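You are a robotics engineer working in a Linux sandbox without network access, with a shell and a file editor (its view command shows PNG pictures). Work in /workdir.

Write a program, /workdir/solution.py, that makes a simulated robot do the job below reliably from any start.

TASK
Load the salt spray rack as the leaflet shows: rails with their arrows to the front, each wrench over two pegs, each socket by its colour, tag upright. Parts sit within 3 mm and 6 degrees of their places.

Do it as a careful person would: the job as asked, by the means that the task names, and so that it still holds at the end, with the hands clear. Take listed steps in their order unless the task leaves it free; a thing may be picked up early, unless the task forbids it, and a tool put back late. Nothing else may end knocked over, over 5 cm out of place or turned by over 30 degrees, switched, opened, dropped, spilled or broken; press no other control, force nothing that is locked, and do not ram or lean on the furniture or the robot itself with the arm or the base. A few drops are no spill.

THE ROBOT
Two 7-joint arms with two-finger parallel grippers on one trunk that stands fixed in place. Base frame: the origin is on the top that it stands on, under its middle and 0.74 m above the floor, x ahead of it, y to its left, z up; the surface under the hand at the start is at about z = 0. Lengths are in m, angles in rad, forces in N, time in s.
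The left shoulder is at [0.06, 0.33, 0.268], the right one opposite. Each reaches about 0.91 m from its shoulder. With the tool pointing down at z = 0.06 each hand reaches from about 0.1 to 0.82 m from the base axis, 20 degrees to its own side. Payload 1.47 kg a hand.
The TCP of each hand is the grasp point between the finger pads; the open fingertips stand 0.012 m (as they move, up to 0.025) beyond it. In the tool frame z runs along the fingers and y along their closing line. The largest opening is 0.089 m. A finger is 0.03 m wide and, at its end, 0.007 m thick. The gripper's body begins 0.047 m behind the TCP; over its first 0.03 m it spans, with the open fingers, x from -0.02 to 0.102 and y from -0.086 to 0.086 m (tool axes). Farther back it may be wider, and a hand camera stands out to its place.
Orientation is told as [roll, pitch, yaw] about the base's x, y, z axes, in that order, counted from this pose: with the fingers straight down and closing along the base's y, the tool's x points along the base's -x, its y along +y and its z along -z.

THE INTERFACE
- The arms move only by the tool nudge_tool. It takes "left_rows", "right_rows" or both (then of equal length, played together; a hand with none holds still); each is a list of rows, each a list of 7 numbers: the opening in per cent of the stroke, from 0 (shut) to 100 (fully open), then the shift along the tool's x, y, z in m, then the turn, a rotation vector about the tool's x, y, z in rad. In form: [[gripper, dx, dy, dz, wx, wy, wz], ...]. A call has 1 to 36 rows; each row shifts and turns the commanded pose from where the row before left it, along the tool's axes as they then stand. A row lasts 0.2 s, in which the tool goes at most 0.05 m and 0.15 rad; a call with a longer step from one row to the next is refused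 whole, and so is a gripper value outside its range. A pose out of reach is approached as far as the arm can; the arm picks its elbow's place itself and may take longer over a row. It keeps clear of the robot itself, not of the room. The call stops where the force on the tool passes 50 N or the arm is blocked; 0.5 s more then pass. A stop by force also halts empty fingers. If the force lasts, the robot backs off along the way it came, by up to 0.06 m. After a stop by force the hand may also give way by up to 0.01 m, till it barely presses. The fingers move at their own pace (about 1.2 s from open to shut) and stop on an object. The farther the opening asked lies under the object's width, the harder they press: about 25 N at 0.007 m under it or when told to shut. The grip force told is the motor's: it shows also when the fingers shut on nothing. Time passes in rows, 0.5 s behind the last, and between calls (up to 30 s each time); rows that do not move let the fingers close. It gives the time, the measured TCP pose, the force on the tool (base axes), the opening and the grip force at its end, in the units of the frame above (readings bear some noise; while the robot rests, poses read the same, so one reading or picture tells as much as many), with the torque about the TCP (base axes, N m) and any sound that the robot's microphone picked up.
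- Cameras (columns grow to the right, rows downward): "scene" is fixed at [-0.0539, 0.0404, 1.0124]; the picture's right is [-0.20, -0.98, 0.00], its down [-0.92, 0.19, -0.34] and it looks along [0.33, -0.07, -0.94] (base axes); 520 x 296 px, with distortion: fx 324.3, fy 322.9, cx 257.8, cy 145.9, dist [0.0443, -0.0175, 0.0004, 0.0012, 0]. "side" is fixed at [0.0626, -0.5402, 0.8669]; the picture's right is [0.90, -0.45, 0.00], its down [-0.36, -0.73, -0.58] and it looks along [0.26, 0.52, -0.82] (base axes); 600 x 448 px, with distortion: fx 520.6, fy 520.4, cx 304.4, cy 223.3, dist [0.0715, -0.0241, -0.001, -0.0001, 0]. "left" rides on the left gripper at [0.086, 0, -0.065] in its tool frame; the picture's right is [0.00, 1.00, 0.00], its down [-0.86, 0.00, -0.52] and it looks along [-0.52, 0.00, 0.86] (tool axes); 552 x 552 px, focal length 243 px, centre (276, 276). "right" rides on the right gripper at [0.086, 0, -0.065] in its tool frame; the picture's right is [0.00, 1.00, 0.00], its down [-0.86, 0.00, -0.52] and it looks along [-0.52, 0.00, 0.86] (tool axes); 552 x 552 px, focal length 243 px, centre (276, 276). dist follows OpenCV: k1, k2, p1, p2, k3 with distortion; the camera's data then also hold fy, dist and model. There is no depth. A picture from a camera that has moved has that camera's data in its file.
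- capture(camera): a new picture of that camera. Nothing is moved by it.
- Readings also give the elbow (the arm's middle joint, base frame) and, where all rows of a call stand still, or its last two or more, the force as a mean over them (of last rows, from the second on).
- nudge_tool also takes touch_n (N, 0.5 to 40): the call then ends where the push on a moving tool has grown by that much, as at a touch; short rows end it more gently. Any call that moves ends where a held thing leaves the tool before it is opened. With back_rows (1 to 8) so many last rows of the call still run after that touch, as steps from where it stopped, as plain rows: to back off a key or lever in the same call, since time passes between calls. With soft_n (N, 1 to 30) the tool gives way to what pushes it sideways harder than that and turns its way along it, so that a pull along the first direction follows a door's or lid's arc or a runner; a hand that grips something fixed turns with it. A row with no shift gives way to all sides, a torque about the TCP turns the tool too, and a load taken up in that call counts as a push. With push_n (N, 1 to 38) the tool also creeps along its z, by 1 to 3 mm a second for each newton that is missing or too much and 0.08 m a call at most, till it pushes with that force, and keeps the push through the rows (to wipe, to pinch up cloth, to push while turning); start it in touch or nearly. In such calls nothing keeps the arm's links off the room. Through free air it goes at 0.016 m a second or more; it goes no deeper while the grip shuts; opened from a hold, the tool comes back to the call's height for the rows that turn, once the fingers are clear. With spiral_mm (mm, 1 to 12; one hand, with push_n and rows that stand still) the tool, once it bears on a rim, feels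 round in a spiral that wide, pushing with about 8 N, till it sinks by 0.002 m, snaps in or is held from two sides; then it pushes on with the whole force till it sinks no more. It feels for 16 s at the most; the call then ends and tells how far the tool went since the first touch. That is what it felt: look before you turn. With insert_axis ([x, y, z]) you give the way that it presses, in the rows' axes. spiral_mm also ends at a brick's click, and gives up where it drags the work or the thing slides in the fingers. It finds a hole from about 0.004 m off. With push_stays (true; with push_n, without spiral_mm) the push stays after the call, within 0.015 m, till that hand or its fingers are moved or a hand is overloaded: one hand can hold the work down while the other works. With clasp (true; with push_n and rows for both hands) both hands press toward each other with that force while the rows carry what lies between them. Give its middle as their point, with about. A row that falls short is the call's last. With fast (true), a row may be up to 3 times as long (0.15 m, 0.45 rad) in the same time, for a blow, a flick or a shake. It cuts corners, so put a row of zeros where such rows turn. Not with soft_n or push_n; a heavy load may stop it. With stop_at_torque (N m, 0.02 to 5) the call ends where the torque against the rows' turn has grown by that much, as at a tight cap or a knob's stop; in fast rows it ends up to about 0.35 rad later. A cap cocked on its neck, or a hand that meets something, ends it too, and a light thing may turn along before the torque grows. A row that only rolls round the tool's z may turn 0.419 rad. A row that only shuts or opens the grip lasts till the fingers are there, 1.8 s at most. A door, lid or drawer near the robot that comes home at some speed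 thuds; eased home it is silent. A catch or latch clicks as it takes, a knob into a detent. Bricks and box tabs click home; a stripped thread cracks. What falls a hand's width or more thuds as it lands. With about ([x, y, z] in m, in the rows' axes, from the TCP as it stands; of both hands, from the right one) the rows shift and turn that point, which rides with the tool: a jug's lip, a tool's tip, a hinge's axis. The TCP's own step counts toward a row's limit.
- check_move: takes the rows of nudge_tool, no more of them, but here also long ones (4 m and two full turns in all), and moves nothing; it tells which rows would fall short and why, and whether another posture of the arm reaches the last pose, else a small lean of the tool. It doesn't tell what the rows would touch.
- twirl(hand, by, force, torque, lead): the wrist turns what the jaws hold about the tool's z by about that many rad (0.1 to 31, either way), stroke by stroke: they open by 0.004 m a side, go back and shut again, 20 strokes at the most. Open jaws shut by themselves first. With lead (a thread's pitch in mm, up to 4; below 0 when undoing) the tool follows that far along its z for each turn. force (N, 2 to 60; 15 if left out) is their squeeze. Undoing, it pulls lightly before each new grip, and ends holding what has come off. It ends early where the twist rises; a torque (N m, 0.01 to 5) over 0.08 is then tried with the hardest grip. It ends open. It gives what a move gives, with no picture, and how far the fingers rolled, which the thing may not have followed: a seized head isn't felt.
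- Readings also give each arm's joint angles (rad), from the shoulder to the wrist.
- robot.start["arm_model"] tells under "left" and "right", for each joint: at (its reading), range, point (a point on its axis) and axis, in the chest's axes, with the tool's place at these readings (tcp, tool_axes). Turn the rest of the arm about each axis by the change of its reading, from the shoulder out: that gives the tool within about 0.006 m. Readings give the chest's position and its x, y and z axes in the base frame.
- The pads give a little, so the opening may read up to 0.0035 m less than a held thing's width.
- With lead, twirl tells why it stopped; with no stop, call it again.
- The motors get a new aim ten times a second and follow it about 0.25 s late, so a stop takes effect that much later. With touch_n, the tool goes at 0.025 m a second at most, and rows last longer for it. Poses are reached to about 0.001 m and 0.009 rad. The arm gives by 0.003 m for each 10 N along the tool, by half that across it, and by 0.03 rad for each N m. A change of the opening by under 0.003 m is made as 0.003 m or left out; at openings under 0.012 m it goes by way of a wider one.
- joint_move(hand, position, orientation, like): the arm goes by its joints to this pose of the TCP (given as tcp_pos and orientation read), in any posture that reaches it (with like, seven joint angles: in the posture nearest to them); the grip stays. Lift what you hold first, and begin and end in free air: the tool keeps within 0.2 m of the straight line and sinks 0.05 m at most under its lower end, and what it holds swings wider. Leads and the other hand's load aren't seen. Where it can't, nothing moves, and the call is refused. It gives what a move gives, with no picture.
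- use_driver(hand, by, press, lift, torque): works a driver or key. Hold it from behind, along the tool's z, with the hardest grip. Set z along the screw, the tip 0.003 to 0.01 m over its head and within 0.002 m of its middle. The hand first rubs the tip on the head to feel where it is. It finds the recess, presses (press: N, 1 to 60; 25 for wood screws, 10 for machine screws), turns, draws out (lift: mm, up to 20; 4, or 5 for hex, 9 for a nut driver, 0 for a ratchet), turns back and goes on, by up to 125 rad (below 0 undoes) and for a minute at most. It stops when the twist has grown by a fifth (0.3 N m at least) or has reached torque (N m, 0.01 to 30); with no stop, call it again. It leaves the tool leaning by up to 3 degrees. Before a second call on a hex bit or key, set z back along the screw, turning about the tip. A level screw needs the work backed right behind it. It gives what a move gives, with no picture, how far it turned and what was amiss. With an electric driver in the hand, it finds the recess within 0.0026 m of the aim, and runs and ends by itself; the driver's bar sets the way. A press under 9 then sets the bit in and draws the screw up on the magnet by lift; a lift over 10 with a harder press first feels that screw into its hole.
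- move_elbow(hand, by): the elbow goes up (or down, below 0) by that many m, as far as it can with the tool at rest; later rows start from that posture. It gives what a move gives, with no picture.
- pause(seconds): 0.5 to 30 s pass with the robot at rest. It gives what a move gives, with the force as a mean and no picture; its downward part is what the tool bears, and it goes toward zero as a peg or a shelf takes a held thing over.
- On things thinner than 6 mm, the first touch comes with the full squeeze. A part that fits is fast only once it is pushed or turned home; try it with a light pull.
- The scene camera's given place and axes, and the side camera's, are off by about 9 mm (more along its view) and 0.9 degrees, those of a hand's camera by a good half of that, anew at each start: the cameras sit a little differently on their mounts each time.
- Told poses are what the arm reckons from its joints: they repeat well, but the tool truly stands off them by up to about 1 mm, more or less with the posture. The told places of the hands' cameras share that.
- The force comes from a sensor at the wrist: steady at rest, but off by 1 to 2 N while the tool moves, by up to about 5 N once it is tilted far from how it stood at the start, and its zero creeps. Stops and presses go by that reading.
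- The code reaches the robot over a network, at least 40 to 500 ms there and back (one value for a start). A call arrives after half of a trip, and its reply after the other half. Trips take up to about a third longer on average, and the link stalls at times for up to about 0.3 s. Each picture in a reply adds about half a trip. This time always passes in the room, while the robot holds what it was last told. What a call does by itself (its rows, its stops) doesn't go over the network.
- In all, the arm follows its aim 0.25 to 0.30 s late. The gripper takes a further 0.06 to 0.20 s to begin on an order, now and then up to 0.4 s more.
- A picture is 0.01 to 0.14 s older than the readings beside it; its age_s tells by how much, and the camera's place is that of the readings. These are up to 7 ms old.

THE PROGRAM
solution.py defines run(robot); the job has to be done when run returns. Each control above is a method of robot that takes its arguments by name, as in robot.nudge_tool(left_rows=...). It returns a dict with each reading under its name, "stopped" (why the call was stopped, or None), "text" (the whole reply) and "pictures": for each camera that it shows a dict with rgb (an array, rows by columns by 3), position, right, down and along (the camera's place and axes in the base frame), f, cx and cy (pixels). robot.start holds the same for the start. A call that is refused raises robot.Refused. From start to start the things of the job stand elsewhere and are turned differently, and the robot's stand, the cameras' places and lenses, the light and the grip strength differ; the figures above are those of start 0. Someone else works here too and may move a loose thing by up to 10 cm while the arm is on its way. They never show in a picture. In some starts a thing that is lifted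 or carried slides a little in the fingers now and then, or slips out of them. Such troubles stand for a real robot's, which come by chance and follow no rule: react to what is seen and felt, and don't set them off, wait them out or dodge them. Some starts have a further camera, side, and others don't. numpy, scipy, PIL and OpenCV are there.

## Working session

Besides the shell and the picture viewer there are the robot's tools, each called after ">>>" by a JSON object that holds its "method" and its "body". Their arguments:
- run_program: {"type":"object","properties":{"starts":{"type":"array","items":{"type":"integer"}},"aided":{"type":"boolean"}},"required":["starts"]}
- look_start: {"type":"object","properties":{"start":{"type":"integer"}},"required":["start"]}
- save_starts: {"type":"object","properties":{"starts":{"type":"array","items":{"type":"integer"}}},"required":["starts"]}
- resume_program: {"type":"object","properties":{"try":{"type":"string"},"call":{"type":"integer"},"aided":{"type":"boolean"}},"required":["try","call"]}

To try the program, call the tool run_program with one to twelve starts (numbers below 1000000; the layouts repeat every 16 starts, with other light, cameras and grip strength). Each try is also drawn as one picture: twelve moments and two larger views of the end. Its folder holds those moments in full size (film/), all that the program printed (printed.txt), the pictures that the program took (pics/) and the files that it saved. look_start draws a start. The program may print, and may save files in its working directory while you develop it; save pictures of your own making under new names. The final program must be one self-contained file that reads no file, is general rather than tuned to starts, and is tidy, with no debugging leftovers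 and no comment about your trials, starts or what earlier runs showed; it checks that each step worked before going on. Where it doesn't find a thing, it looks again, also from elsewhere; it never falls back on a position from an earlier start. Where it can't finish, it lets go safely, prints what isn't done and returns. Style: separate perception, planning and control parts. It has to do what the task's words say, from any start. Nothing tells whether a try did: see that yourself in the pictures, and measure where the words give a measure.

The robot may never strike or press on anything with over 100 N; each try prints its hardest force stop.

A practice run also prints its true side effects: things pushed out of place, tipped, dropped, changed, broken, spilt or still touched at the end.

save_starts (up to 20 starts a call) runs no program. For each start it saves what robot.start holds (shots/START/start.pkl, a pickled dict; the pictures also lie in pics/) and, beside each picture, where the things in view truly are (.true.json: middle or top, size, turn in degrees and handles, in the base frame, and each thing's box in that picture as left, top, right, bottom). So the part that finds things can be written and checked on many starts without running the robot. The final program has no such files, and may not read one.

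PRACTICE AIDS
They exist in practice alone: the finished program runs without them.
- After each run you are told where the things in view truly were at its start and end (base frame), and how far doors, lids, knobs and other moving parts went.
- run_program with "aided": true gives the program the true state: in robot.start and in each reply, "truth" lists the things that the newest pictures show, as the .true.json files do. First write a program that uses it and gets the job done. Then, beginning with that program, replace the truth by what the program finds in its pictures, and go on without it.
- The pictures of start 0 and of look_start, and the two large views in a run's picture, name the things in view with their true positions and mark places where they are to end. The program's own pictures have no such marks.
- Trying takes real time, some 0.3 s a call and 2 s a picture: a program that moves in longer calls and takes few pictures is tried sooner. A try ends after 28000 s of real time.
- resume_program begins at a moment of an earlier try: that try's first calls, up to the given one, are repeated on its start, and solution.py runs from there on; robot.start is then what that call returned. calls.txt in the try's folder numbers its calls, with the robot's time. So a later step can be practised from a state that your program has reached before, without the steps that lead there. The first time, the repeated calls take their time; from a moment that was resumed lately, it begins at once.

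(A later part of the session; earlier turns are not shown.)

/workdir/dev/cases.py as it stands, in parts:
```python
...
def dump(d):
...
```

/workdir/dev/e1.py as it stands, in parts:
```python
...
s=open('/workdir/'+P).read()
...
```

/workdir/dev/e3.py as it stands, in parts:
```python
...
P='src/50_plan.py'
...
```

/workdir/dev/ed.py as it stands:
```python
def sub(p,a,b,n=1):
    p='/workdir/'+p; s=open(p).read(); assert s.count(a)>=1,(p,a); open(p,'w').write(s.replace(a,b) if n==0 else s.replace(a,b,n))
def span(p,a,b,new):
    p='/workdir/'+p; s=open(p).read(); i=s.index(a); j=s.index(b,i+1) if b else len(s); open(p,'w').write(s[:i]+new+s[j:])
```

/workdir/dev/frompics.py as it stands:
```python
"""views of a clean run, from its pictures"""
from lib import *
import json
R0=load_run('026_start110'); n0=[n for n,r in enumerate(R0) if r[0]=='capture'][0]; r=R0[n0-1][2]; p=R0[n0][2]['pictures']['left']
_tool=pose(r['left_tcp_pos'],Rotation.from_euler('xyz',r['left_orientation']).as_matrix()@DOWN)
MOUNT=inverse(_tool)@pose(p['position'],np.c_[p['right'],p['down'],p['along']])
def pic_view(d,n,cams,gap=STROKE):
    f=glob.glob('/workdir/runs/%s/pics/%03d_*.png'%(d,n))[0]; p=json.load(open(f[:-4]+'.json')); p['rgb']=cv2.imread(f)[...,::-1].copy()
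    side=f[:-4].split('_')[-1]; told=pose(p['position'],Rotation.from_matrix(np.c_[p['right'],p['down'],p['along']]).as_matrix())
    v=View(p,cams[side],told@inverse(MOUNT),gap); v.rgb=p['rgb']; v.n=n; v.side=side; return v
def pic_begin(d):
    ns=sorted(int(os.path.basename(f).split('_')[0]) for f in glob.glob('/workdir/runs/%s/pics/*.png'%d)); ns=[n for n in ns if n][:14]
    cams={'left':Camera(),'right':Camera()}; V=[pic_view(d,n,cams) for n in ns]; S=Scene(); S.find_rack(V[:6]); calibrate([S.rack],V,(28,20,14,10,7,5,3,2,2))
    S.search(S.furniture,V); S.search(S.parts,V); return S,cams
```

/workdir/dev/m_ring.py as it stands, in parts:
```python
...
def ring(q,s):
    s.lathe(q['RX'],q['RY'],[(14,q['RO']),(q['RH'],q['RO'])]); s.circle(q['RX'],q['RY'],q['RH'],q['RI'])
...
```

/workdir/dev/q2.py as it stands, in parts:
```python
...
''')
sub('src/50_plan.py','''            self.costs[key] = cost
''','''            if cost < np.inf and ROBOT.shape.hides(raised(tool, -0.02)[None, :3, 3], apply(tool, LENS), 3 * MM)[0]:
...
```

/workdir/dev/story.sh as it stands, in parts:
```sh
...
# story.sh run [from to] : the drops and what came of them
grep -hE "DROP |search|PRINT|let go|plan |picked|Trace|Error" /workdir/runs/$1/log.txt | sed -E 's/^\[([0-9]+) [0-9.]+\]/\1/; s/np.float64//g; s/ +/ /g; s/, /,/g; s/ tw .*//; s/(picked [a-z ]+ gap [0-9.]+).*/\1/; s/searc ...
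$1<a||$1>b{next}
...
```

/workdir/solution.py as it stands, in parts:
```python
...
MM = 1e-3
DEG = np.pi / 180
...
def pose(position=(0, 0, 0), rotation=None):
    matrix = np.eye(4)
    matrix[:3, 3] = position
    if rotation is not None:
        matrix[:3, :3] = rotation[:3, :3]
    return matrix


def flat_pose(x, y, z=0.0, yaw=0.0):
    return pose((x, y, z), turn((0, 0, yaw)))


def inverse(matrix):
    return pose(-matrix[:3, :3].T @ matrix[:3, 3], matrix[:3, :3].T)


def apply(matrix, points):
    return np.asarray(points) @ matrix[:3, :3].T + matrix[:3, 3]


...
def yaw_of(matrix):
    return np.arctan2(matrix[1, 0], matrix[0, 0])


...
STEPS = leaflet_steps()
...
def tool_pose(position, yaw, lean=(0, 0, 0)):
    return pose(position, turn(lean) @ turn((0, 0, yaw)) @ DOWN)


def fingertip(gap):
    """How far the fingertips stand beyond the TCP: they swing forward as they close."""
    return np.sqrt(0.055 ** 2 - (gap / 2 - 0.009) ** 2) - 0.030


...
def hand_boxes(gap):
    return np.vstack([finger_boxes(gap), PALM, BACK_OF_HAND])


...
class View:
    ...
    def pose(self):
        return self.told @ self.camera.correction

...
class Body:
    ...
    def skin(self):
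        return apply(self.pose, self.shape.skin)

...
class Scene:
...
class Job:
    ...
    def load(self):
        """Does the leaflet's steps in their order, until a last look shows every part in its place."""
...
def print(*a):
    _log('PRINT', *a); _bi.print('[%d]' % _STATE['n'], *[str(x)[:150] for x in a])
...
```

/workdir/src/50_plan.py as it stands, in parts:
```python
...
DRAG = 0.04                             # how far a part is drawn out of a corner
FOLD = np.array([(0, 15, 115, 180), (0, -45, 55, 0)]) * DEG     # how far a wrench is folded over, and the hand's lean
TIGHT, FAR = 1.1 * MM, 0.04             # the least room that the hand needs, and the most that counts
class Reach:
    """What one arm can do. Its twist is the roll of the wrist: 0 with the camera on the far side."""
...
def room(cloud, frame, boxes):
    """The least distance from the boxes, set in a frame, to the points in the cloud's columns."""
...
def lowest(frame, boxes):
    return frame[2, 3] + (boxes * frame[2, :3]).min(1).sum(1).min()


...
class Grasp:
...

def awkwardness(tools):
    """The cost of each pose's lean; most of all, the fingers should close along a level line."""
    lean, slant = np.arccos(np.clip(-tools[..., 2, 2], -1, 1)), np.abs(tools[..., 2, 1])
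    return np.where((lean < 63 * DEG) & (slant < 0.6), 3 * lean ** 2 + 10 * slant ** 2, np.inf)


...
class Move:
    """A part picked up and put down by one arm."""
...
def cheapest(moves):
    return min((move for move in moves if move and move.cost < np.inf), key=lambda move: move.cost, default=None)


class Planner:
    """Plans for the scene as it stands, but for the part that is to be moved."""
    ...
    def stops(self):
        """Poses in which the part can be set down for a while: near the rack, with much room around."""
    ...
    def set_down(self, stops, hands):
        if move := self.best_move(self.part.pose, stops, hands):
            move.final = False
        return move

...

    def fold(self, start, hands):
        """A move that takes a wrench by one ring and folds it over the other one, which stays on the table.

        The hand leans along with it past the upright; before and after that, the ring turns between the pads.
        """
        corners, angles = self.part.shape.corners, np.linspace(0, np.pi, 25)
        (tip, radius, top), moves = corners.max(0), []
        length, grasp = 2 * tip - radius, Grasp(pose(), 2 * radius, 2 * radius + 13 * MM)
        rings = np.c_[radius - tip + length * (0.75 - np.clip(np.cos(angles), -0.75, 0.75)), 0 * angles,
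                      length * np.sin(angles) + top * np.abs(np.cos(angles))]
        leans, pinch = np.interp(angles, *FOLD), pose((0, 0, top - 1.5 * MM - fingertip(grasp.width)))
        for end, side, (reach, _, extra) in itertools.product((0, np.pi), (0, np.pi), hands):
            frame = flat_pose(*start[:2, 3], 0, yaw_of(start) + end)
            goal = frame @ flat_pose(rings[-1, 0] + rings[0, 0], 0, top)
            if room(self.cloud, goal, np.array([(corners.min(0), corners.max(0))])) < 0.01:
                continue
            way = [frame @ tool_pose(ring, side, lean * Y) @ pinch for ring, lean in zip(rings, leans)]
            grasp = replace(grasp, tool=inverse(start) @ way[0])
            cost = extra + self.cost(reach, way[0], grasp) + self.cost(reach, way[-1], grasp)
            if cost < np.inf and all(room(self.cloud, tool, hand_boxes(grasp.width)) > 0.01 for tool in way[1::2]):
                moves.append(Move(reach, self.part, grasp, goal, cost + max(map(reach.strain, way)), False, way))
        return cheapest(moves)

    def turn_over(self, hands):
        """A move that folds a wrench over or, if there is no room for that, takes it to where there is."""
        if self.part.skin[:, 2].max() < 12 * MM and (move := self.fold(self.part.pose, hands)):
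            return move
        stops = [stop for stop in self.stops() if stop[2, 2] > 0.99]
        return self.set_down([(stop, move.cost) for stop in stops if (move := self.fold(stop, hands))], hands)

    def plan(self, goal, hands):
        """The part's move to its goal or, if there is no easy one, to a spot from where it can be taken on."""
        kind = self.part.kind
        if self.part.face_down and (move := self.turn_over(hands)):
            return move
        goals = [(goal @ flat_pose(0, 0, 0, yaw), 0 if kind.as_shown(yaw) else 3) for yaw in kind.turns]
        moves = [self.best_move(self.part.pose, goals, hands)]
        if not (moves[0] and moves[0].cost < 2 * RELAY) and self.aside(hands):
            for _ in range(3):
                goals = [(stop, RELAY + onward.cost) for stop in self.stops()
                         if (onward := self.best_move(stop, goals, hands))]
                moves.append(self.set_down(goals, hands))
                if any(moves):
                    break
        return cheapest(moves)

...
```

View /workdir/v/a.png

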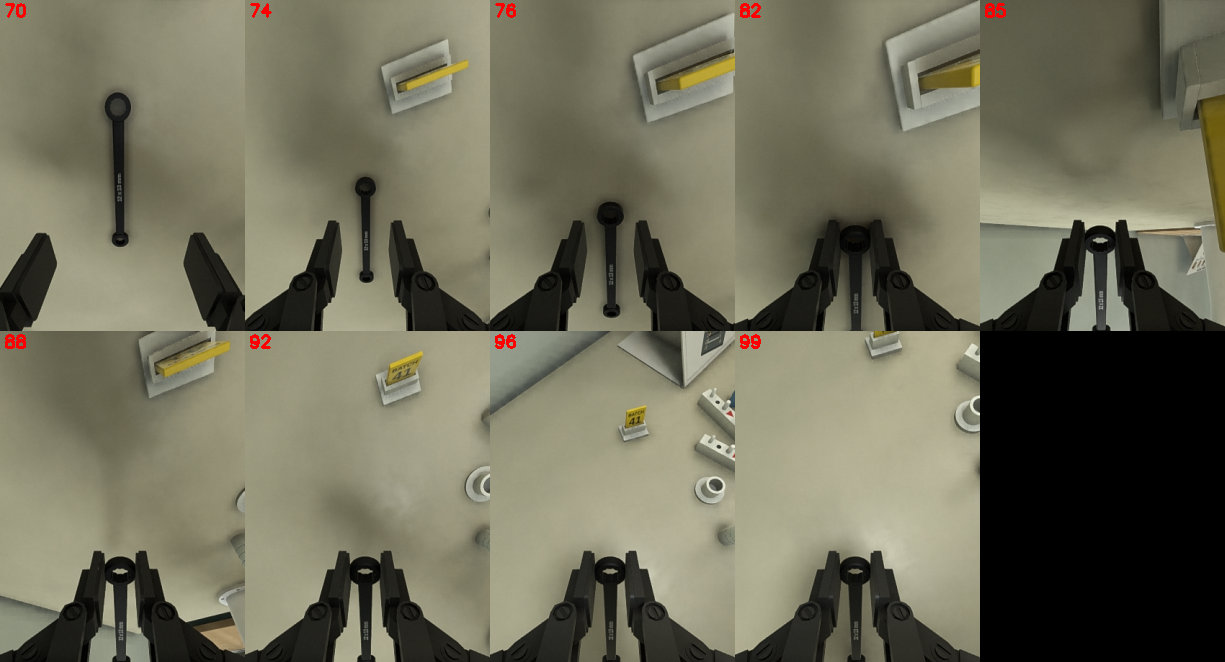

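```bash
cd /workdir && python3 - <<'EOF'
import sys; sys.path.insert(0,'dev')
from ed import *
sub('src/50_plan.py',"FOLD = np.array([(0, 15, 115, 180), (0, -45, 55, 0)]) * DEG     # how far a wrench is folded over, and the hand's lean",
"FOLD = np.array([(0, 110, 180), (-50, 60, -10)]) * DEG      # how far a wrench is folded over, and the hand's lean then")
span('src/50_plan.py',"    def fold(self, start, hands):","    def turn_over",'''    def fold(self, start, hands):
        """A move that takes a wrench by one ring and folds it over the other one, which stays on the table.

        The fingers' corners pinch the ring. The hand leans along past the upright; then the ring turns between them.
        """
        corners, angles = self.part.shape.corners, np.linspace(0, np.pi, 25)
        (tip, radius, top), moves = corners.max(0), []
        length, width, leans = 2 * tip - radius, 2 * radius, np.interp(angles, *FOLD)
        rings = np.c_[radius - tip + length * (0.75 - np.clip(np.cos(angles), -0.75, 0.75)), 0 * angles,
                      length * np.sin(angles) + top * np.abs(np.cos(angles))]
        pinch = pose((15 * MM, 0, -fingertip(width)) - (top - 2 * MM) * tool_pose(Z, np.pi, leans[0] * Y)[2, :3])
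        for end, (reach, _, extra) in itertools.product((0, np.pi), hands):
            frame = flat_pose(*start[:2, 3], 0, yaw_of(start) + end)
            goal = frame @ flat_pose(rings[-1, 0] + rings[0, 0], 0, top)
            way = [frame @ tool_pose(ring, np.pi, lean * Y) @ pinch for ring, lean in zip(rings, leans)]
            grasp = Grasp(inverse(start) @ way[0], width, width + 13 * MM)
            cost = extra + self.cost(reach, way[0], grasp) + self.cost(reach, way[-1], grasp)
            if (cost < np.inf and room(self.cloud, goal, np.array([(corners.min(0), corners.max(0))])) > 0.01
                    and all(room(self.cloud, tool, hand_boxes(width)) > 0.01 for tool in way)):
                moves.append(Move(reach, self.part, grasp, goal, cost + max(map(reach.strain, way)), False, way))
        return cheapest(moves)

''')
EOF
./build.sh; awk 'length>120' solution.py; cd dev; cat > fold_pl.py <<'EOF'
from frompics import *
for d in sys.argv[1:]:
    S,cams=pic_begin(d); hands=[(Reach(s),tool_pose((0.3,0.3*Reach(s).sign,0.3),0),0) for s in ('left','right')]
    for part,step in zip(S.parts[:2],STEPS): part.pose=S.goal(step)
    for k in (2,5):
        part=S.parts[k]; keep=part.pose; t=time.time(); P=Planner(S,part); stops=[s for s in P.stops() if s[2,2]>0.99]
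        ok=[m for s in stops if (m:=P.fold(s,hands))]; m=P.turn_over(hands); t=time.time()-t
        msg=''
        if m:
            part.pose=m.goal; f=Planner(S,part).turn_over(hands); msg='relay %.1f then %s'%(m.cost,f and ('fold' if f.fold else 'RELAY',round(f.cost,1),f.reach.sign,round(lowest(f.fold[0],hand_boxes(f.grasp.width))/MM,1) if f.fold else 0)); part.pose=keep
        print(d,part.kind.name,len(ok),'of',len(stops),msg,'%.0f s'%t,flush=True)
EOF
export OMP_NUM_THREADS=1; (timeout 570 python3 fold_pl.py 027_start12{0,1,2,3,4,5} 029_start13{2,3} > o1.txt 2>&1 &); timeout 570 python3 fold_pl.py 028_start12{6,7,8,9} 028_start13{0,1} 029_start13{4,5} > o2.txt 2>&1; sleep 10; cat o1.txt o2.txt | sed 's/np.float64//g'
```

```text
2098 solution.py
027_start120 blue wrench 6 of 32 relay 13.6 then ('fold', (6.1), 1, (2.0)) 2 s
027_start120 silver wrench 4 of 32 relay 21.1 then ('fold', (7.9), 1, (2.0)) 2 s
027_start121 blue wrench 2 of 32 relay 13.6 then ('fold', (6.1), 1, (2.0)) 2 s
027_start121 silver wrench 2 of 32 relay 24.5 then ('fold', (16.1), 1, (2.0)) 2 s
027_start122 blue wrench 0 of 32  1 s
027_start122 silver wrench 0 of 18  0 s
027_start123 blue wrench 2 of 32 relay 27.8 then ('fold', (21.6), 1, (2.0)) 1 s
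027_start123 silver wrench 2 of 32  2 s
027_start124 blue wrench 6 of 32 relay 11.2 then ('fold', (6.1), 1, (2.0)) 1 s
027_start124 silver wrench 0 of 24  0 s
027_start125 blue wrench 2 of 32  1 s
027_start125 silver wrench 0 of 32  1 s
029_start132 blue wrench 4 of 32 relay 15.6 then ('fold', (6.1), 1, (2.0)) 1 s
029_start132 silver wrench 2 of 30  1 s
029_start133 blue wrench 8 of 32  2 s
029_start133 silver wrench 0 of 26  1 s
028_start126 blue wrench 2 of 32 relay 25.8 then ('fold', (14.8), 1, (2.0)) 2 s
028_start126 silver wrench 2 of 30 relay 11.7 then ('fold', (6.3), 1, (2.0)) 2 s
028_start127 blue wrench 2 of 32 relay 15.7 then ('fold', (6.5), 1, (2.0)) 2 s
028_start127 silver wrench 0 of 28  1 s
028_start128 blue wrench 6 of 32 relay 13.4 then ('fold', (6.2), 1, (2.0)) 1 s
028_start128 silver wrench 6 of 30  2 s
028_start129 blue wrench 6 of 32  1 s
028_start129 silver wrench 2 of 30  2 s
028_start130 blue wrench 0 of 32  1 s
028_start130 silver wrench 2 of 26  2 s
028_start131 blue wrench 4 of 32 relay 14.3 then ('fold', (6.1), 1, (2.0)) 1 s
028_start131 silver wrench 2 of 32 relay 32.1 then ('fold', (17.1), 1, (2.0)) 2 s
029_start134 blue wrench 6 of 32 relay 11.1 then ('fold', (6.1), 1, (2.0)) 2 s
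029_start134 silver wrench 0 of 32  1 s
029_start135 blue wrench 4 of 32 relay 15.7 then ('fold', (10.6), 1, (2.0)) 2 s
029_start135 silver wrench 4 of 30 relay 16.7 then ('fold', (6.3), 1, (2.0)) 2 s
```

```bash
cd /workdir && python3 - <<'EOF'
import sys; sys.path.insert(0,'dev')
from ed import *
sub('src/50_plan.py',"FOLD = np.array([(0, 110, 180), (-50, 60, -10)]) * DEG      # how far a wrench is folded over, and the hand's lean then\n","")
sub('src/50_plan.py','''def awkwardness(tools):
''','''@cache
def fold_of(kind):
    """The hand's poses as it takes a wrench by one ring and folds it over the other one, which stays on the table,
    and where the wrench then lies; all in its frame.

    The fingers' corners pinch the ring. The hand leans along past the upright; then the ring turns between them.
    """
    (tip, radius, top), angles = kind.shape.corners.max(0), np.linspace(0, np.pi, 25)
    length, leans = 2 * tip - radius, np.interp(angles / DEG, (0, 110, 180), (-50, 60, -10)) * DEG
    along = radius - tip + length * (0.75 - np.clip(np.cos(angles), -0.75, 0.75))
    heights = length * np.sin(angles) + top * (np.abs(np.cos(angles)) - 1)
    rings = np.array([tool_pose((x, 0, z), np.pi, lean * Y) for x, z, lean in zip(along, heights, leans)])
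    pinch = pose((15 * MM, 0, -fingertip(2 * radius)) - (top - 2 * MM) * rings[0, 2, :3])
    return rings @ pinch, flat_pose(along[0] + along[-1], 0)


def awkwardness(tools):
''')
span('src/50_plan.py',"    def fold(self, start, hands):","    def plan(self",'''    def fold(self, x, y, yaw, hands):
        """The move that folds a wrench over, if it lies on the table like that."""
        corners = self.part.shape.corners
        start, width = flat_pose(x, y, corners[:, 2].max(), yaw), np.ptp(corners[:, 1])
        way, goal = (start @ poses for poses in fold_of(self.part.kind))
        grasp = Grasp(inverse(start) @ way[0], width, width + 13 * MM)
        move = cheapest(Move(reach, self.part, grasp, goal, extra + max(map(reach.strain, way[::3])), False, [*way])
                        for reach, _, extra in hands)
        if move and room(self.cloud, goal, np.array([(corners.min(0), corners.max(0))])) > 0.01:
            move.cost += self.cost(move.reach, way[0], grasp) + self.cost(move.reach, way[-1], grasp)
            move.grasp = replace(grasp, tool=inverse(self.part.pose) @ way[0])
            if move.cost < np.inf and all(room(self.cloud, tool, hand_boxes(width)) > 0.01 for tool in way):
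                return move

    def turn_over(self, hands):
        """A move that folds a wrench over or, if there is no room for that, takes it to a free strip of table."""
        part, clutter = self.part, KDTree(self.cloud[:2].T)
        here = (self.fold(*part.pose[:2, 3], yaw_of(part.pose) + end, hands) for end in (0, np.pi))
        if part.skin[:, 2].max() < 12 * MM and (move := cheapest(here)):
            return move
        strip, stops = np.linspace(-1.3, 2.1, 16)[:, None] * part.shape.radius * X, []
        for x, y, yaw in itertools.product(np.arange(0.15, 0.65, 0.04), np.arange(-0.45, 0.6, 0.04), range(12)):
            stop = flat_pose(x, y, part.shape.corners[:, 2].max(), yaw * 30 * DEG)
            if (clutter.query(apply(stop, strip)[:, :2])[0].min() > 0.035
                    and (move := self.fold(x, y, yaw_of(stop), hands))):
                stops += [(stop @ flat_pose(0, 0, 0, end), move.cost) for end in (0, np.pi)]
        return self.set_down(stops, hands)

''')
EOF
./build.sh; awk 'length>120' solution.py; cd dev; cat > fold_pl.py <<'EOF'
from frompics import *
_sd=Planner.set_down
def sd(self,stops,hands): self.n=len(stops)//2; self.t=time.time(); return _sd(self,stops,hands)
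Planner.set_down=sd
for d in sys.argv[1:]:
    f='cases/S_%s.pk'%d
    if not os.path.exists(f):
        S,cams=pic_begin(d); pickle.dump([(t.pose,t.lost) for t in (S.rack,S.tag_holder,*S.furniture,*S.parts)],open(f,'wb'))
    S=Scene()
    for t,(p,l) in zip((S.rack,S.tag_holder,*S.furniture,*S.parts),pickle.load(open(f,'rb'))): t.pose,t.lost=p,l
    hands=[(Reach(s),tool_pose((0.3,0.3*Reach(s).sign,0.3),0),0) for s in ('left','right')]
    for part,step in zip(S.parts[:2],STEPS): part.pose=S.goal(step)
    out=d[4:]
    for k in (2,3,4,5):
        part=S.parts[k]
        if k in (2,5):
            t=time.time(); P=Planner(S,part); m=P.turn_over(hands); msg='NONE'
            t1=time.time()
            if m:
                part.pose=m.goal; f=Planner(S,part).turn_over(hands); msg='relay %.1f, %s'%(m.cost,f and '%s %.1f'%('fold' if f.fold else 'RELAY',f.cost))
            out+=' | %s %d stops %s %.0f+%.0f s'%(part.kind.name[:4],P.n,msg,P.t-t,t1-P.t)
        part.pose=S.goal(STEPS[k])
    print(out,flush=True)
EOF
export OMP_NUM_THREADS=1; (timeout 570 python3 fold_pl.py 027_start12{0,1,2,3,4,5} 029_start13{2,3} > o1.txt 2>&1 &); timeout 570 python3 fold_pl.py 028_start12{6,7,8,9} 028_start13{0,1} 029_start13{4,5} > o2.txt 2>&1; sleep 10; cat o1.txt o2.txt
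```

```text
2112 solution.py
start120 | blue 112 stops relay 12.3, fold 6.1 5+3 s | silv 59 stops relay 18.6, fold 6.1 3+3 s
start121 | blue 77 stops relay 13.4, fold 6.0 5+2 s | silv 41 stops relay 14.3, fold 5.9 3+1 s
start122 | blue 14 stops relay 11.0, fold 6.0 2+1 s | silv 11 stops relay 9.9, fold 5.9 1+1 s
start123 | blue 107 stops relay 12.1, fold 6.0 6+2 s | silv 66 stops relay 21.5, fold 6.9 4+2 s
start124 | blue 98 stops relay 11.1, fold 6.0 5+2 s | silv 51 stops relay 10.6, fold 5.9 3+1 s
start125 | blue 54 stops relay 21.7, fold 6.2 7+1 s | silv 26 stops NONE 4+2 s
start132 | blue 127 stops relay 15.3, fold 6.0 6+2 s | silv 68 stops NONE 4+2 s
start133 | blue 137 stops relay 11.2, fold 6.2 6+1 s | silv 82 stops relay 10.4, fold 6.1 4+1 s
start126 | blue 67 stops relay 11.5, fold 6.0 4+2 s | silv 35 stops relay 11.3, fold 5.9 2+2 s
start127 | blue 58 stops relay 11.0, fold 6.0 3+2 s | silv 24 stops relay 9.9, fold 5.9 2+1 s
start128 | blue 74 stops relay 12.6, fold 6.1 4+1 s | silv 36 stops relay 16.3, fold 10.3 3+1 s
start129 | blue 87 stops relay 21.5, fold 6.1 7+2 s | silv 52 stops relay 15.1, fold 6.1 5+2 s
start130 | blue 97 stops relay 11.8, fold 6.7 5+2 s | silv 55 stops relay 18.5, fold 7.5 3+2 s
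start131 | blue 105 stops relay 14.1, fold 6.0 6+2 s | silv 50 stops relay 15.7, fold 5.9 3+2 s
start134 | blue 129 stops relay 11.0, fold 6.0 5+2 s | silv 65 stops relay 11.5, fold 5.9 3+2 s
start135 | blue 104 stops relay 11.1, fold 6.0 4+2 s | silv 59 stops relay 10.5, fold 5.9 3+1 s
```

```bash
cd /workdir; ls; cat build.sh; wc -l src/*; cat fold1.py dev/fold1.py 2>/dev/null
```

```text
build.sh
clean_025.py
clean_028.py
clean_029.py
dev
pics
runs
shots
solution.py
src
src_v2
src_v3
src_v4
src_v5
src_v6
src_v7
start0
tab.py
tab2.py
v
#!/bin/bash
# build.sh [debug [extra tails]]
cd /workdir; cat src/*.py > solution.py
if [ "$1" = debug ]; then cat dev/debug_tail.py >> solution.py; shift; for f in "$@"; do cat dev/$f >> solution.py; done; fi
python3 -c "exec(open('solution.py').read())" && wc -l solution.py
    21 src/00_head.py
   221 src/10_geom.py
   296 src/20_things.py
    35 src/25_hand.py
   276 src/30_view.py
   136 src/35_search.py
   299 src/40_scene.py
   343 src/50_plan.py
    99 src/60_arm.py
   386 src/70_job.py
  2112 total


# ---- physics of the fold, step by step
def _fold(self, move):
    arm = self.arm
    way = [shifted(tool, (arm.aim - move.fold[0])[:3, 3]) for tool in move.fold]
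    move.part.folds += 1
    try:
        for k in range(1, 23, 2):
            arm.follow(way[k:k + 2], 0.005, touch_n=20)
            rep = _REC[-1][2]
            _bi.print(move.part.kind.name, 'angle', 7.5 * (k + 1), 'F', rep[arm.side + '_wrist_force'], 'gap %.1f' % (arm.gap / MM))
            if k % 4 == 1: arm.look()
        arm.follow(way[23:24], 0.005, touch_n=20)
        self.lower(way[-1], 4 * MM); arm.look()
    finally:
        self.let_go(move.grasp.gap)
        move.part.pose = move.part.home = move.goal
Job.fold = _fold
_wrap(Job, 'look_at_face', lambda r, b, s, p: print('face', p.kind.name, 'down' if p.face_down else 'up', 'lost' if p.lost else (p.middle / MM).round()))
def _load(self):
    for step in (STEPS[4], STEPS[2]):
        part = self.scene.of_kind(step.kind)[0]; part.face_down = True
        for _ in range(6):
            part.face_down = not part.folds
            try:
                self.do(step)
            except Trouble as t:
                print('trouble', t); self.recover()
            if part.folds and not part.lost: break
Job.load = _load
```

```bash
cd /workdir; cat src/50_plan.py
```

```text
# ======================================================================================
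# Planning: arm postures, grasps and routes
# ======================================================================================

HOVER = 0.08                            # the hand looks from this far over a grasp, and arrives there
RELAY = 7                               # the cost of setting a part down on its way
DRAG = 0.04                             # how far a part is drawn out of a corner
TIGHT, FAR = 1.1 * MM, 0.04             # the least room that the hand needs, and the most that counts


class Reach:
    """What one arm can do. Its twist is the roll of the wrist: 0 with the camera on the far side."""

    def __init__(self, side):
        self.sign = 1 if side == 'left' else -1
        self.shoulder = np.array([0.06, 0.33 * self.sign, 0.268])
        self.barred = []                # poses that have proved to be of no use

    def polar(self, point):
        x, y = point[:2] - self.shoulder[:2]
        return np.hypot(x, y), np.arctan2(y, x)

    def point(self, radius, azimuth, height):
        return np.array([*self.shoulder[:2] + radius * np.array([np.cos(azimuth), np.sin(azimuth)]), height])

    def posture(self, tool):
        """The wrist's azimuth, its twist, and the tool's lean in the axes of its yaw."""
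        lean = unit(np.cross(-Z, tool[:3, 2])) * angle_between(-Z, tool[:3, 2])
        yaw = yaw_of(turn(-lean) @ tool[:3, :3] @ DOWN)
        _, azimuth = self.polar(apply(tool, (0, 0, -0.247)))
        return azimuth, wrap(yaw - azimuth - np.pi), turn((0, 0, -yaw)) @ lean

    def tool(self, position, azimuth, twist, lean=(0, 0, 0)):
        yaw = azimuth + np.pi + twist
        return tool_pose(position, yaw, turn((0, 0, yaw)) @ lean)

    def strain(self, tool):
        """The cost of the posture at that pose, which grows toward the arm's limits."""
        azimuth, twist, _ = self.posture(tool)
        outward = np.array([np.cos(azimuth), np.sin(azimuth), 0])
        wrist = apply(tool, (0, 0, -0.247)) - 0.076 * unit(outward - (outward @ tool[:3, 2]) * tool[:3, 2])
        span = np.linalg.norm(wrist - self.shoulder)
        forearm = np.linspace(self.shoulder, apply(tool, (0, 0, -0.247)), 12)[:, :2]
        margins = np.array([(span - 0.115) / 0.07, (0.632 - span) / 0.04, (2.85 - abs(twist)) / 0.6,
                            (2.3 - abs(azimuth)) / 0.3, ((wrist - self.shoulder) @ outward - 0.103) / 0.03,
                            (np.linalg.norm(forearm - MAST, axis=1).min() - 0.12) / 0.05,
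                            (np.linalg.norm(forearm - self.shoulder[:2] * (1, -1), axis=1).min() - 0.19) / 0.08])
        if margins.min() < 0 or any(close_to(tool, other, 0.02, 0.2) for other in self.barred):
            return np.inf
        return 0.05 * abs(twist) + 4 * (span < 0.165) + 2 * (np.clip(1 - margins, 0, 1) ** 2).sum()

    def arc(self, a, b):
        """Poses on the way from a to b: round the shoulder, and twisting within the wrist's range."""
        ends = [np.hstack([*self.polar(tool[:3, 3]), tool[2, 3], *self.posture(tool)]) for tool in (a, b)]
        radius, azimuth, height, wrist_azimuth, twist, *lean = ends[1] - ends[0]
        length = np.linalg.norm([radius, azimuth * max(ends[0][0], ends[1][0]), height])
        count = int(max(length / 0.042, np.hypot(wrist_azimuth + twist, np.linalg.norm(lean)) / 0.135)) + 1
        return [self.tool(self.point(*mix[:3]), mix[3], mix[4], mix[5:]) for mix in np.linspace(*ends, count + 1)[1:]]


def cloud_of(points):
    return np.ascontiguousarray(points.T, np.float32)


def room(cloud, frame, boxes):
    """The least distance from the boxes, set in a frame, to the points in the cloud's columns."""
    frame, boxes = np.float32(inverse(frame)), np.float32(boxes)[..., None]
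    local = frame[:3, :3] @ cloud + frame[:3, 3:]
    local = local.compress(((local > boxes.min((0, 1)) - FAR) & (local < boxes.max((0, 1)) + FAR)).all(0), axis=1)
    outside = np.maximum(np.maximum(boxes[:, 0] - local, local - boxes[:, 1]), 0)
    return float(np.einsum('bkp,bkp->bp', outside, outside).min(initial=FAR ** 2)) ** 0.5


def lowest(frame, boxes):
    return frame[2, 3] + (boxes * frame[2, :3]).min(1).sum(1).min()


@dataclass(eq=False)
class Grasp:
    tool: np.ndarray                    # in the part's frame
    width: float                        # 0 if the fingertips only press on the part
    gap: float                          # the opening with which the fingers come and go
    cost: float = 0.0


@cache
def skin_of(kind):
    return cloud_of(kind.shape.skin[::2])


@cache
def grasps_of(kind):
    grasps = []
    for grip, sign, pitch in itertools.product(kind.grips, (1, -1), np.arange(0, 360, 15) * DEG):
        y, width = sign * np.array(grip.axis, float), grip.width * MM
        z = turn(y * pitch) @ (X if y[2] else -Z)
        centred = pose(np.multiply(grip.middle, MM), np.c_[np.cross(y, z), y, z])
        for (rank, depth), offset in itertools.product(enumerate(grip.depths), grip.offsets):
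            tool = centred @ pose((offset * MM, 0, depth * MM - fingertip(width)))
            if room(skin_of(kind), tool, hand_boxes(width + 6 * MM)) > 2 * MM:
                cost = grip.cost + 0.8 * rank + abs(offset) / 10
                grasps += [Grasp(tool, width, max(width + spare * MM, 13 * MM), cost + extra)
                           for spare, extra in ((13, 0), (6.5, 0.8))]
    return grasps


@lru_cache(20000)
def clears(kind, grasp, up):
    """Whether the open hand gets past the part itself as it comes and goes along `up`, in the tool's axes."""
    return all(room(skin_of(kind), grasp.tool @ pose(np.multiply(up, height)), hand_boxes(grasp.gap)) > 1.8 * MM
               for height in (7 * MM, 15 * MM, 30 * MM))


@cache
def fold_of(kind):
    """The hand's poses as it takes a wrench by one ring and folds it over the other one, which stays on the table,
    and where the wrench then lies; all in its frame.

    The fingers' corners pinch the ring. The hand leans along past the upright; then the ring turns between them.
    """
    (tip, radius, top), angles = kind.shape.corners.max(0), np.linspace(0, np.pi, 25)
    length, leans = 2 * tip - radius, np.interp(angles / DEG, (0, 110, 180), (-50, 60, -10)) * DEG
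    along = radius - tip + length * (0.75 - np.clip(np.cos(angles), -0.75, 0.75))
    heights = length * np.sin(angles) + top * (np.abs(np.cos(angles)) - 1)
    rings = np.array([tool_pose((x, 0, z), np.pi, lean * Y) for x, z, lean in zip(along, heights, leans)])
    pinch = pose((15 * MM, 0, -fingertip(2 * radius)) - (top - 2 * MM) * rings[0, 2, :3])
    return rings @ pinch, flat_pose(along[0] + along[-1], 0)


def awkwardness(tools):
    """The cost of each pose's lean; most of all, the fingers should close along a level line."""
    lean, slant = np.arccos(np.clip(-tools[..., 2, 2], -1, 1)), np.abs(tools[..., 2, 1])
    return np.where((lean < 63 * DEG) & (slant < 0.6), 3 * lean ** 2 + 10 * slant ** 2, np.inf)


@dataclass(eq=False)
class Move:
    """A part picked up and put down by one arm."""
    reach: Reach
    part: Thing
    grasp: Grasp
    goal: np.ndarray
    cost: float
    final: bool = True                  # or is it only set down, to be taken anew?
    fold: list = ()                     # the hand's poses, if it folds the part over instead of carrying it

    @property
    def pick(self):
        return self.part.pose @ self.grasp.tool

    @property
    def place(self):
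        return self.goal @ self.grasp.tool


def cheapest(moves):
    return min((move for move in moves if move and move.cost < np.inf), key=lambda move: move.cost, default=None)


class Planner:
    """Plans for the scene as it stands, but for the part that is to be moved."""

    def __init__(self, scene, part=None):
        self.part, self.rack = part, scene.rack
        self.cloud = cloud_of(np.vstack([body.skin for body in (*scene.others(part), scene.surroundings)]))
        self.floor = min(0, apply(part.pose, part.shape.corners)[:, 2].min()) if part else 0
        self.costs = {}

    def cost(self, reach, tool, grasp):
        """The cost of coming down to that pose with the fingers open, and of closing them there in plain sight."""
        key = (reach.sign, grasp.gap, *(tool[:3].ravel() * 4000 + 0.37).astype(int))
        if key not in self.costs:
            boxes = np.vstack([hand_boxes(grasp.gap), finger_boxes(grasp.width)[:2]])
            floor = lowest(tool, boxes) - self.floor
            cost = reach.strain(tool) + reach.strain(raised(tool, HOVER)) if floor > TIGHT else np.inf
            for height, wanted in ((0, 9 * MM), (HOVER / 2, 15 * MM), (HOVER, 20 * MM)):
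                if cost < np.inf:
                    spare = min(room(self.cloud, raised(tool, height), boxes), floor + height)
                    cost += 5 * max(0, 1 - spare / wanted) ** 2 if spare > TIGHT else np.inf
            if cost < np.inf and ROBOT.shape.hides(raised(tool, -0.02)[None, :3, 3], apply(tool, LENS), 3 * MM)[0]:
                cost = np.inf
            self.costs[key] = cost
        clear = self.costs[key] < np.inf and clears(self.part.kind, grasp, tuple(tool[2, :3].round(2)))
        return self.costs[key] if clear else np.inf

    def best_move(self, start, goals, hands):
        """The cheapest move from a start to one of the (pose, cost) goals, by one of the (reach, pose, cost) hands."""
        if not goals:
            return None
        best, limit, grasps = None, np.inf, grasps_of(self.part.kind)
        tools, (ends, end_costs) = np.array([grasp.tool for grasp in grasps]), map(np.array, zip(*goals))
        bounds = ((awkwardness(start @ tools) + [grasp.cost for grasp in grasps])[:, None]
                  + awkwardness(ends @ tools[:, None]) + end_costs)
        for index, (reach, now, extra) in itertools.product(np.argsort(bounds.min(1)), hands):
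            if bounds[index].min() >= limit:
                break
            grasp, pick = grasps[index], start @ tools[index]
            so_far = extra + self.cost(reach, pick, grasp) + 0.25 * angle_of(inverse(now) @ pick) ** 0.5
            for end in np.argsort(bounds[index]):
                if (cost := so_far + bounds[index, end]) >= limit:
                    break
                place = ends[end] @ grasp.tool
                cost += self.cost(reach, place, grasp) + 0.1 * angle_of(inverse(pick) @ place)
                if cost < limit:
                    best, limit = Move(reach, self.part, grasp, ends[end], cost), cost
        return best

    def stops(self):
        """Poses in which the part can be set down for a while: near the rack, with much room around."""
        kind, clutter = self.part.kind, KDTree(self.cloud[:2].T)
        spots = np.array(list(itertools.product(np.arange(0.15, 0.6, 0.025), np.arange(-0.45, 0.55, 0.025))))
        worth = (np.minimum(clutter.query(spots)[0], kind.shape.radius + 0.06)
                 - 0.08 * np.linalg.norm(spots - self.rack.pose[:2, 3], axis=1))
        stops, roll = [], flat_pose(0, 0, 0, 0 if kind.period else np.arctan2(*self.part.pose[2, :2]))
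        for _ in range(4):
            spot = spots[worth.argmax()]
            worth[np.linalg.norm(spots - spot, axis=1) < 0.15] = -1
            stops += [flat_pose(*spot, 0, yaw) @ rest @ roll for rest in kind.rests([0])
                      for yaw in np.arange(8 if kind.period or abs(rest[2, 2]) < 0.99 else 1) * np.pi / 4]
        return [stop for stop in stops if clutter.query(apply(stop, kind.shape.skin[::9])[:, :2])[0].min() > 0.015]

    def set_down(self, stops, hands):
        if move := self.best_move(self.part.pose, stops, hands):
            move.final = False
        return move

    def aside(self, hands):
        """A move that takes the part out of the way, and leaves it as near to upright as it can."""
        return self.set_down([(stop, 4 * angle_between(stop[:3, 2], Z) ** 2) for stop in self.stops()], hands)

    def fold(self, x, y, yaw, hands):
        """The move that folds a wrench over, if it lies on the table like that."""
        corners = self.part.shape.corners
        start, width = flat_pose(x, y, corners[:, 2].max(), yaw), np.ptp(corners[:, 1])
        way, goal = (start @ poses for poses in fold_of(self.part.kind))
        grasp = Grasp(inverse(start) @ way[0], width, width + 13 * MM)
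        move = cheapest(Move(reach, self.part, grasp, goal, extra + max(map(reach.strain, way[::3])), False, [*way])
                        for reach, _, extra in hands)
        if move and room(self.cloud, goal, np.array([(corners.min(0), corners.max(0))])) > 0.01:
            move.cost += self.cost(move.reach, way[0], grasp) + self.cost(move.reach, way[-1], grasp)
            move.grasp = replace(grasp, tool=inverse(self.part.pose) @ way[0])
            if move.cost < np.inf and all(room(self.cloud, tool, hand_boxes(width)) > 0.01 for tool in way):
                return move

    def turn_over(self, hands):
        """A move that folds a wrench over or, if there is no room for that, takes it to a free strip of table."""
        part, clutter = self.part, KDTree(self.cloud[:2].T)
        here = (self.fold(*part.pose[:2, 3], yaw_of(part.pose) + end, hands) for end in (0, np.pi))
        if part.skin[:, 2].max() < 12 * MM and (move := cheapest(here)):
            return move
        strip, stops = np.linspace(-1.3, 2.1, 16)[:, None] * part.shape.radius * X, []
        for x, y, yaw in itertools.product(np.arange(0.15, 0.65, 0.04), np.arange(-0.45, 0.6, 0.04), range(12)):
            stop = flat_pose(x, y, part.shape.corners[:, 2].max(), yaw * 30 * DEG)
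            if (clutter.query(apply(stop, strip)[:, :2])[0].min() > 0.035
                    and (move := self.fold(x, y, yaw_of(stop), hands))):
                stops += [(stop @ flat_pose(0, 0, 0, end), move.cost) for end in (0, np.pi)]
        return self.set_down(stops, hands)

    def plan(self, goal, hands):
        """The part's move to its goal or, if there is no easy one, to a spot from where it can be taken on."""
        kind = self.part.kind
        if self.part.face_down and (move := self.turn_over(hands)):
            return move
        goals = [(goal @ flat_pose(0, 0, 0, yaw), 0 if kind.as_shown(yaw) else 3) for yaw in kind.turns]
        moves = [self.best_move(self.part.pose, goals, hands)]
        if not (moves[0] and moves[0].cost < 2 * RELAY) and self.aside(hands):
            for _ in range(3):
                goals = [(stop, RELAY + onward.cost) for stop in self.stops()
                         if (onward := self.best_move(stop, goals, hands))]
                moves.append(self.set_down(goals, hands))
                if any(moves):
                    break
        return cheapest(moves)

    def drag(self, hands):
        """A move in which the shut fingertips press on the part and draw it into the open, or tip it over."""
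        part, skin, moves = self.part, self.part.skin[::2], []
        top = skin[np.linalg.norm((skin - part.middle)[:, :2], axis=1) < 15 * MM, 2].max() + 2 * MM
        beside = KDTree(self.cloud[:, self.cloud[2] > skin[:, 2].min() + 2.5 * MM].T)
        for heading in np.arange(0, 360, 15) * DEG:
            way = turn(heading * Z) @ X
            spare = np.array([beside.query(skin + length * way)[0].min() for length in np.linspace(0, DRAG, 9)])
            hindrance = (2000 * np.maximum(min(spare[0], 3 * MM) - spare, 0).sum() - 300 * min(spare[-1], 0.02)
                         - 2 * abs(way @ part.pose[:3, 2]))
            for (reach, _, extra), quarter, lean, ahead in itertools.product(hands, range(4), (0, 0.4), (0, 6 * MM)):
                sideways = turn(reach.polar(part.middle)[1] * Z) @ Y
                tool = tool_pose(part.middle, heading + quarter * np.pi / 2, lean * sideways)
                tips = apply(tool, [(x, y, fingertip(SHUT)) for x in (-0.015, 0.015) for y in (-0.008, 0.008)])
                touch = tips[tips[:, 2] < tips[:, 2].min() + MM].mean(0)
                tool = shifted(tool, (*part.middle[:2], top) + ahead * way - touch)
                grasp = Grasp(inverse(part.pose) @ tool, 0, SHUT)
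                cost = sum(self.cost(reach, shifted(tool, share * DRAG * way), grasp) for share in (0, 0.5, 1))
                cost += hindrance + extra + 8 * lean + 300 * ahead
                moves.append(Move(reach, part, grasp, shifted(part.pose, DRAG * way), cost, False))
        return cheapest(moves)

    def route(self, reach, start, end, gap, held=None):
        """Poses from start to end that keep the hand, and the part that it holds, well clear of things."""
        def cost_of(tool):
            spare = room(self.cloud, tool, hand_boxes(gap))
            if held is not None:
                corners = self.part.shape.corners
                spare = min(spare, room(self.cloud, tool @ held, np.array([(corners.min(0), corners.max(0))])))
            return min(0.02 * reach.strain(tool), 10) + 0.02 + (1 - spare / FAR) ** 2 + 30 * (spare < 5 * MM)

        best, limit = None, np.inf
        for height, detour in itertools.product((0, 0.14, 0.17, 0.21, 0.26, 0.32), (False, True)):
            stations = [raised(tool, max(0, height - tool[2, 3])) for tool in (start, end)]
            if detour:
                azimuth = np.mean([reach.polar(tool[:3, 3])[1] for tool in stations])
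                middle = reach.point(0.33, azimuth, max(tool[2, 3] for tool in stations))
                stations[1:1] = [reach.tool(middle, azimuth, *reach.posture(tool)[1:]) for tool in stations]
            path = [stations[0], *(tool for a, b in zip(stations, stations[1:]) for tool in reach.arc(a, b))]
            cost = 3 * height + detour
            for tool in path:
                cost += cost_of(tool) if cost < limit else 0
            if cost < limit:
                best, limit = [*path, end], cost
        return best

    def vantage(self, reach, spot, height, twist):
        """A pose from where the hand's camera looks down on the spot, as near to the wish as is safe."""
        radius, azimuth = reach.polar(spot)
        for rise, back in itertools.product((0, 0.05, 0.1, 0.16), (0, 0.05, 0.1, -0.05)):
            tool = reach.tool(reach.point(np.clip(radius, 0.29, 0.6) - back, azimuth, height + rise), azimuth, twist)
            tool = shifted(tool, -0.035 * tool[:3, 0])
            if reach.strain(tool) < 2.5 and room(self.cloud, tool, hand_boxes(STROKE)) > 0.03:
                return tool


def next_move(scene, step, parts, hands):
    """The best move for one of the step's parts. Loose parts that are in the way are moved aside first."""
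    def aside(body, margin):
        gaps = {other: body.shape.clearance(apply(inverse(body.pose), other.skin)).min()
                for other in scene.loose_parts() if other.kind is not step.kind}
        moves = (Planner(scene, other).aside(hands) for other in sorted(gaps, key=gaps.get) if gaps[other] < margin)
        return next(filter(None, moves), None)

    goal = Body(step.kind.shape, scene.goal(step))
    return (aside(goal, 2 * MM) or cheapest(Planner(scene, part).plan(goal.pose, hands) for part in parts)
            or aside(parts[0], 0.03) or aside(goal, 0.04) or Planner(scene, parts[0]).drag(hands))
```

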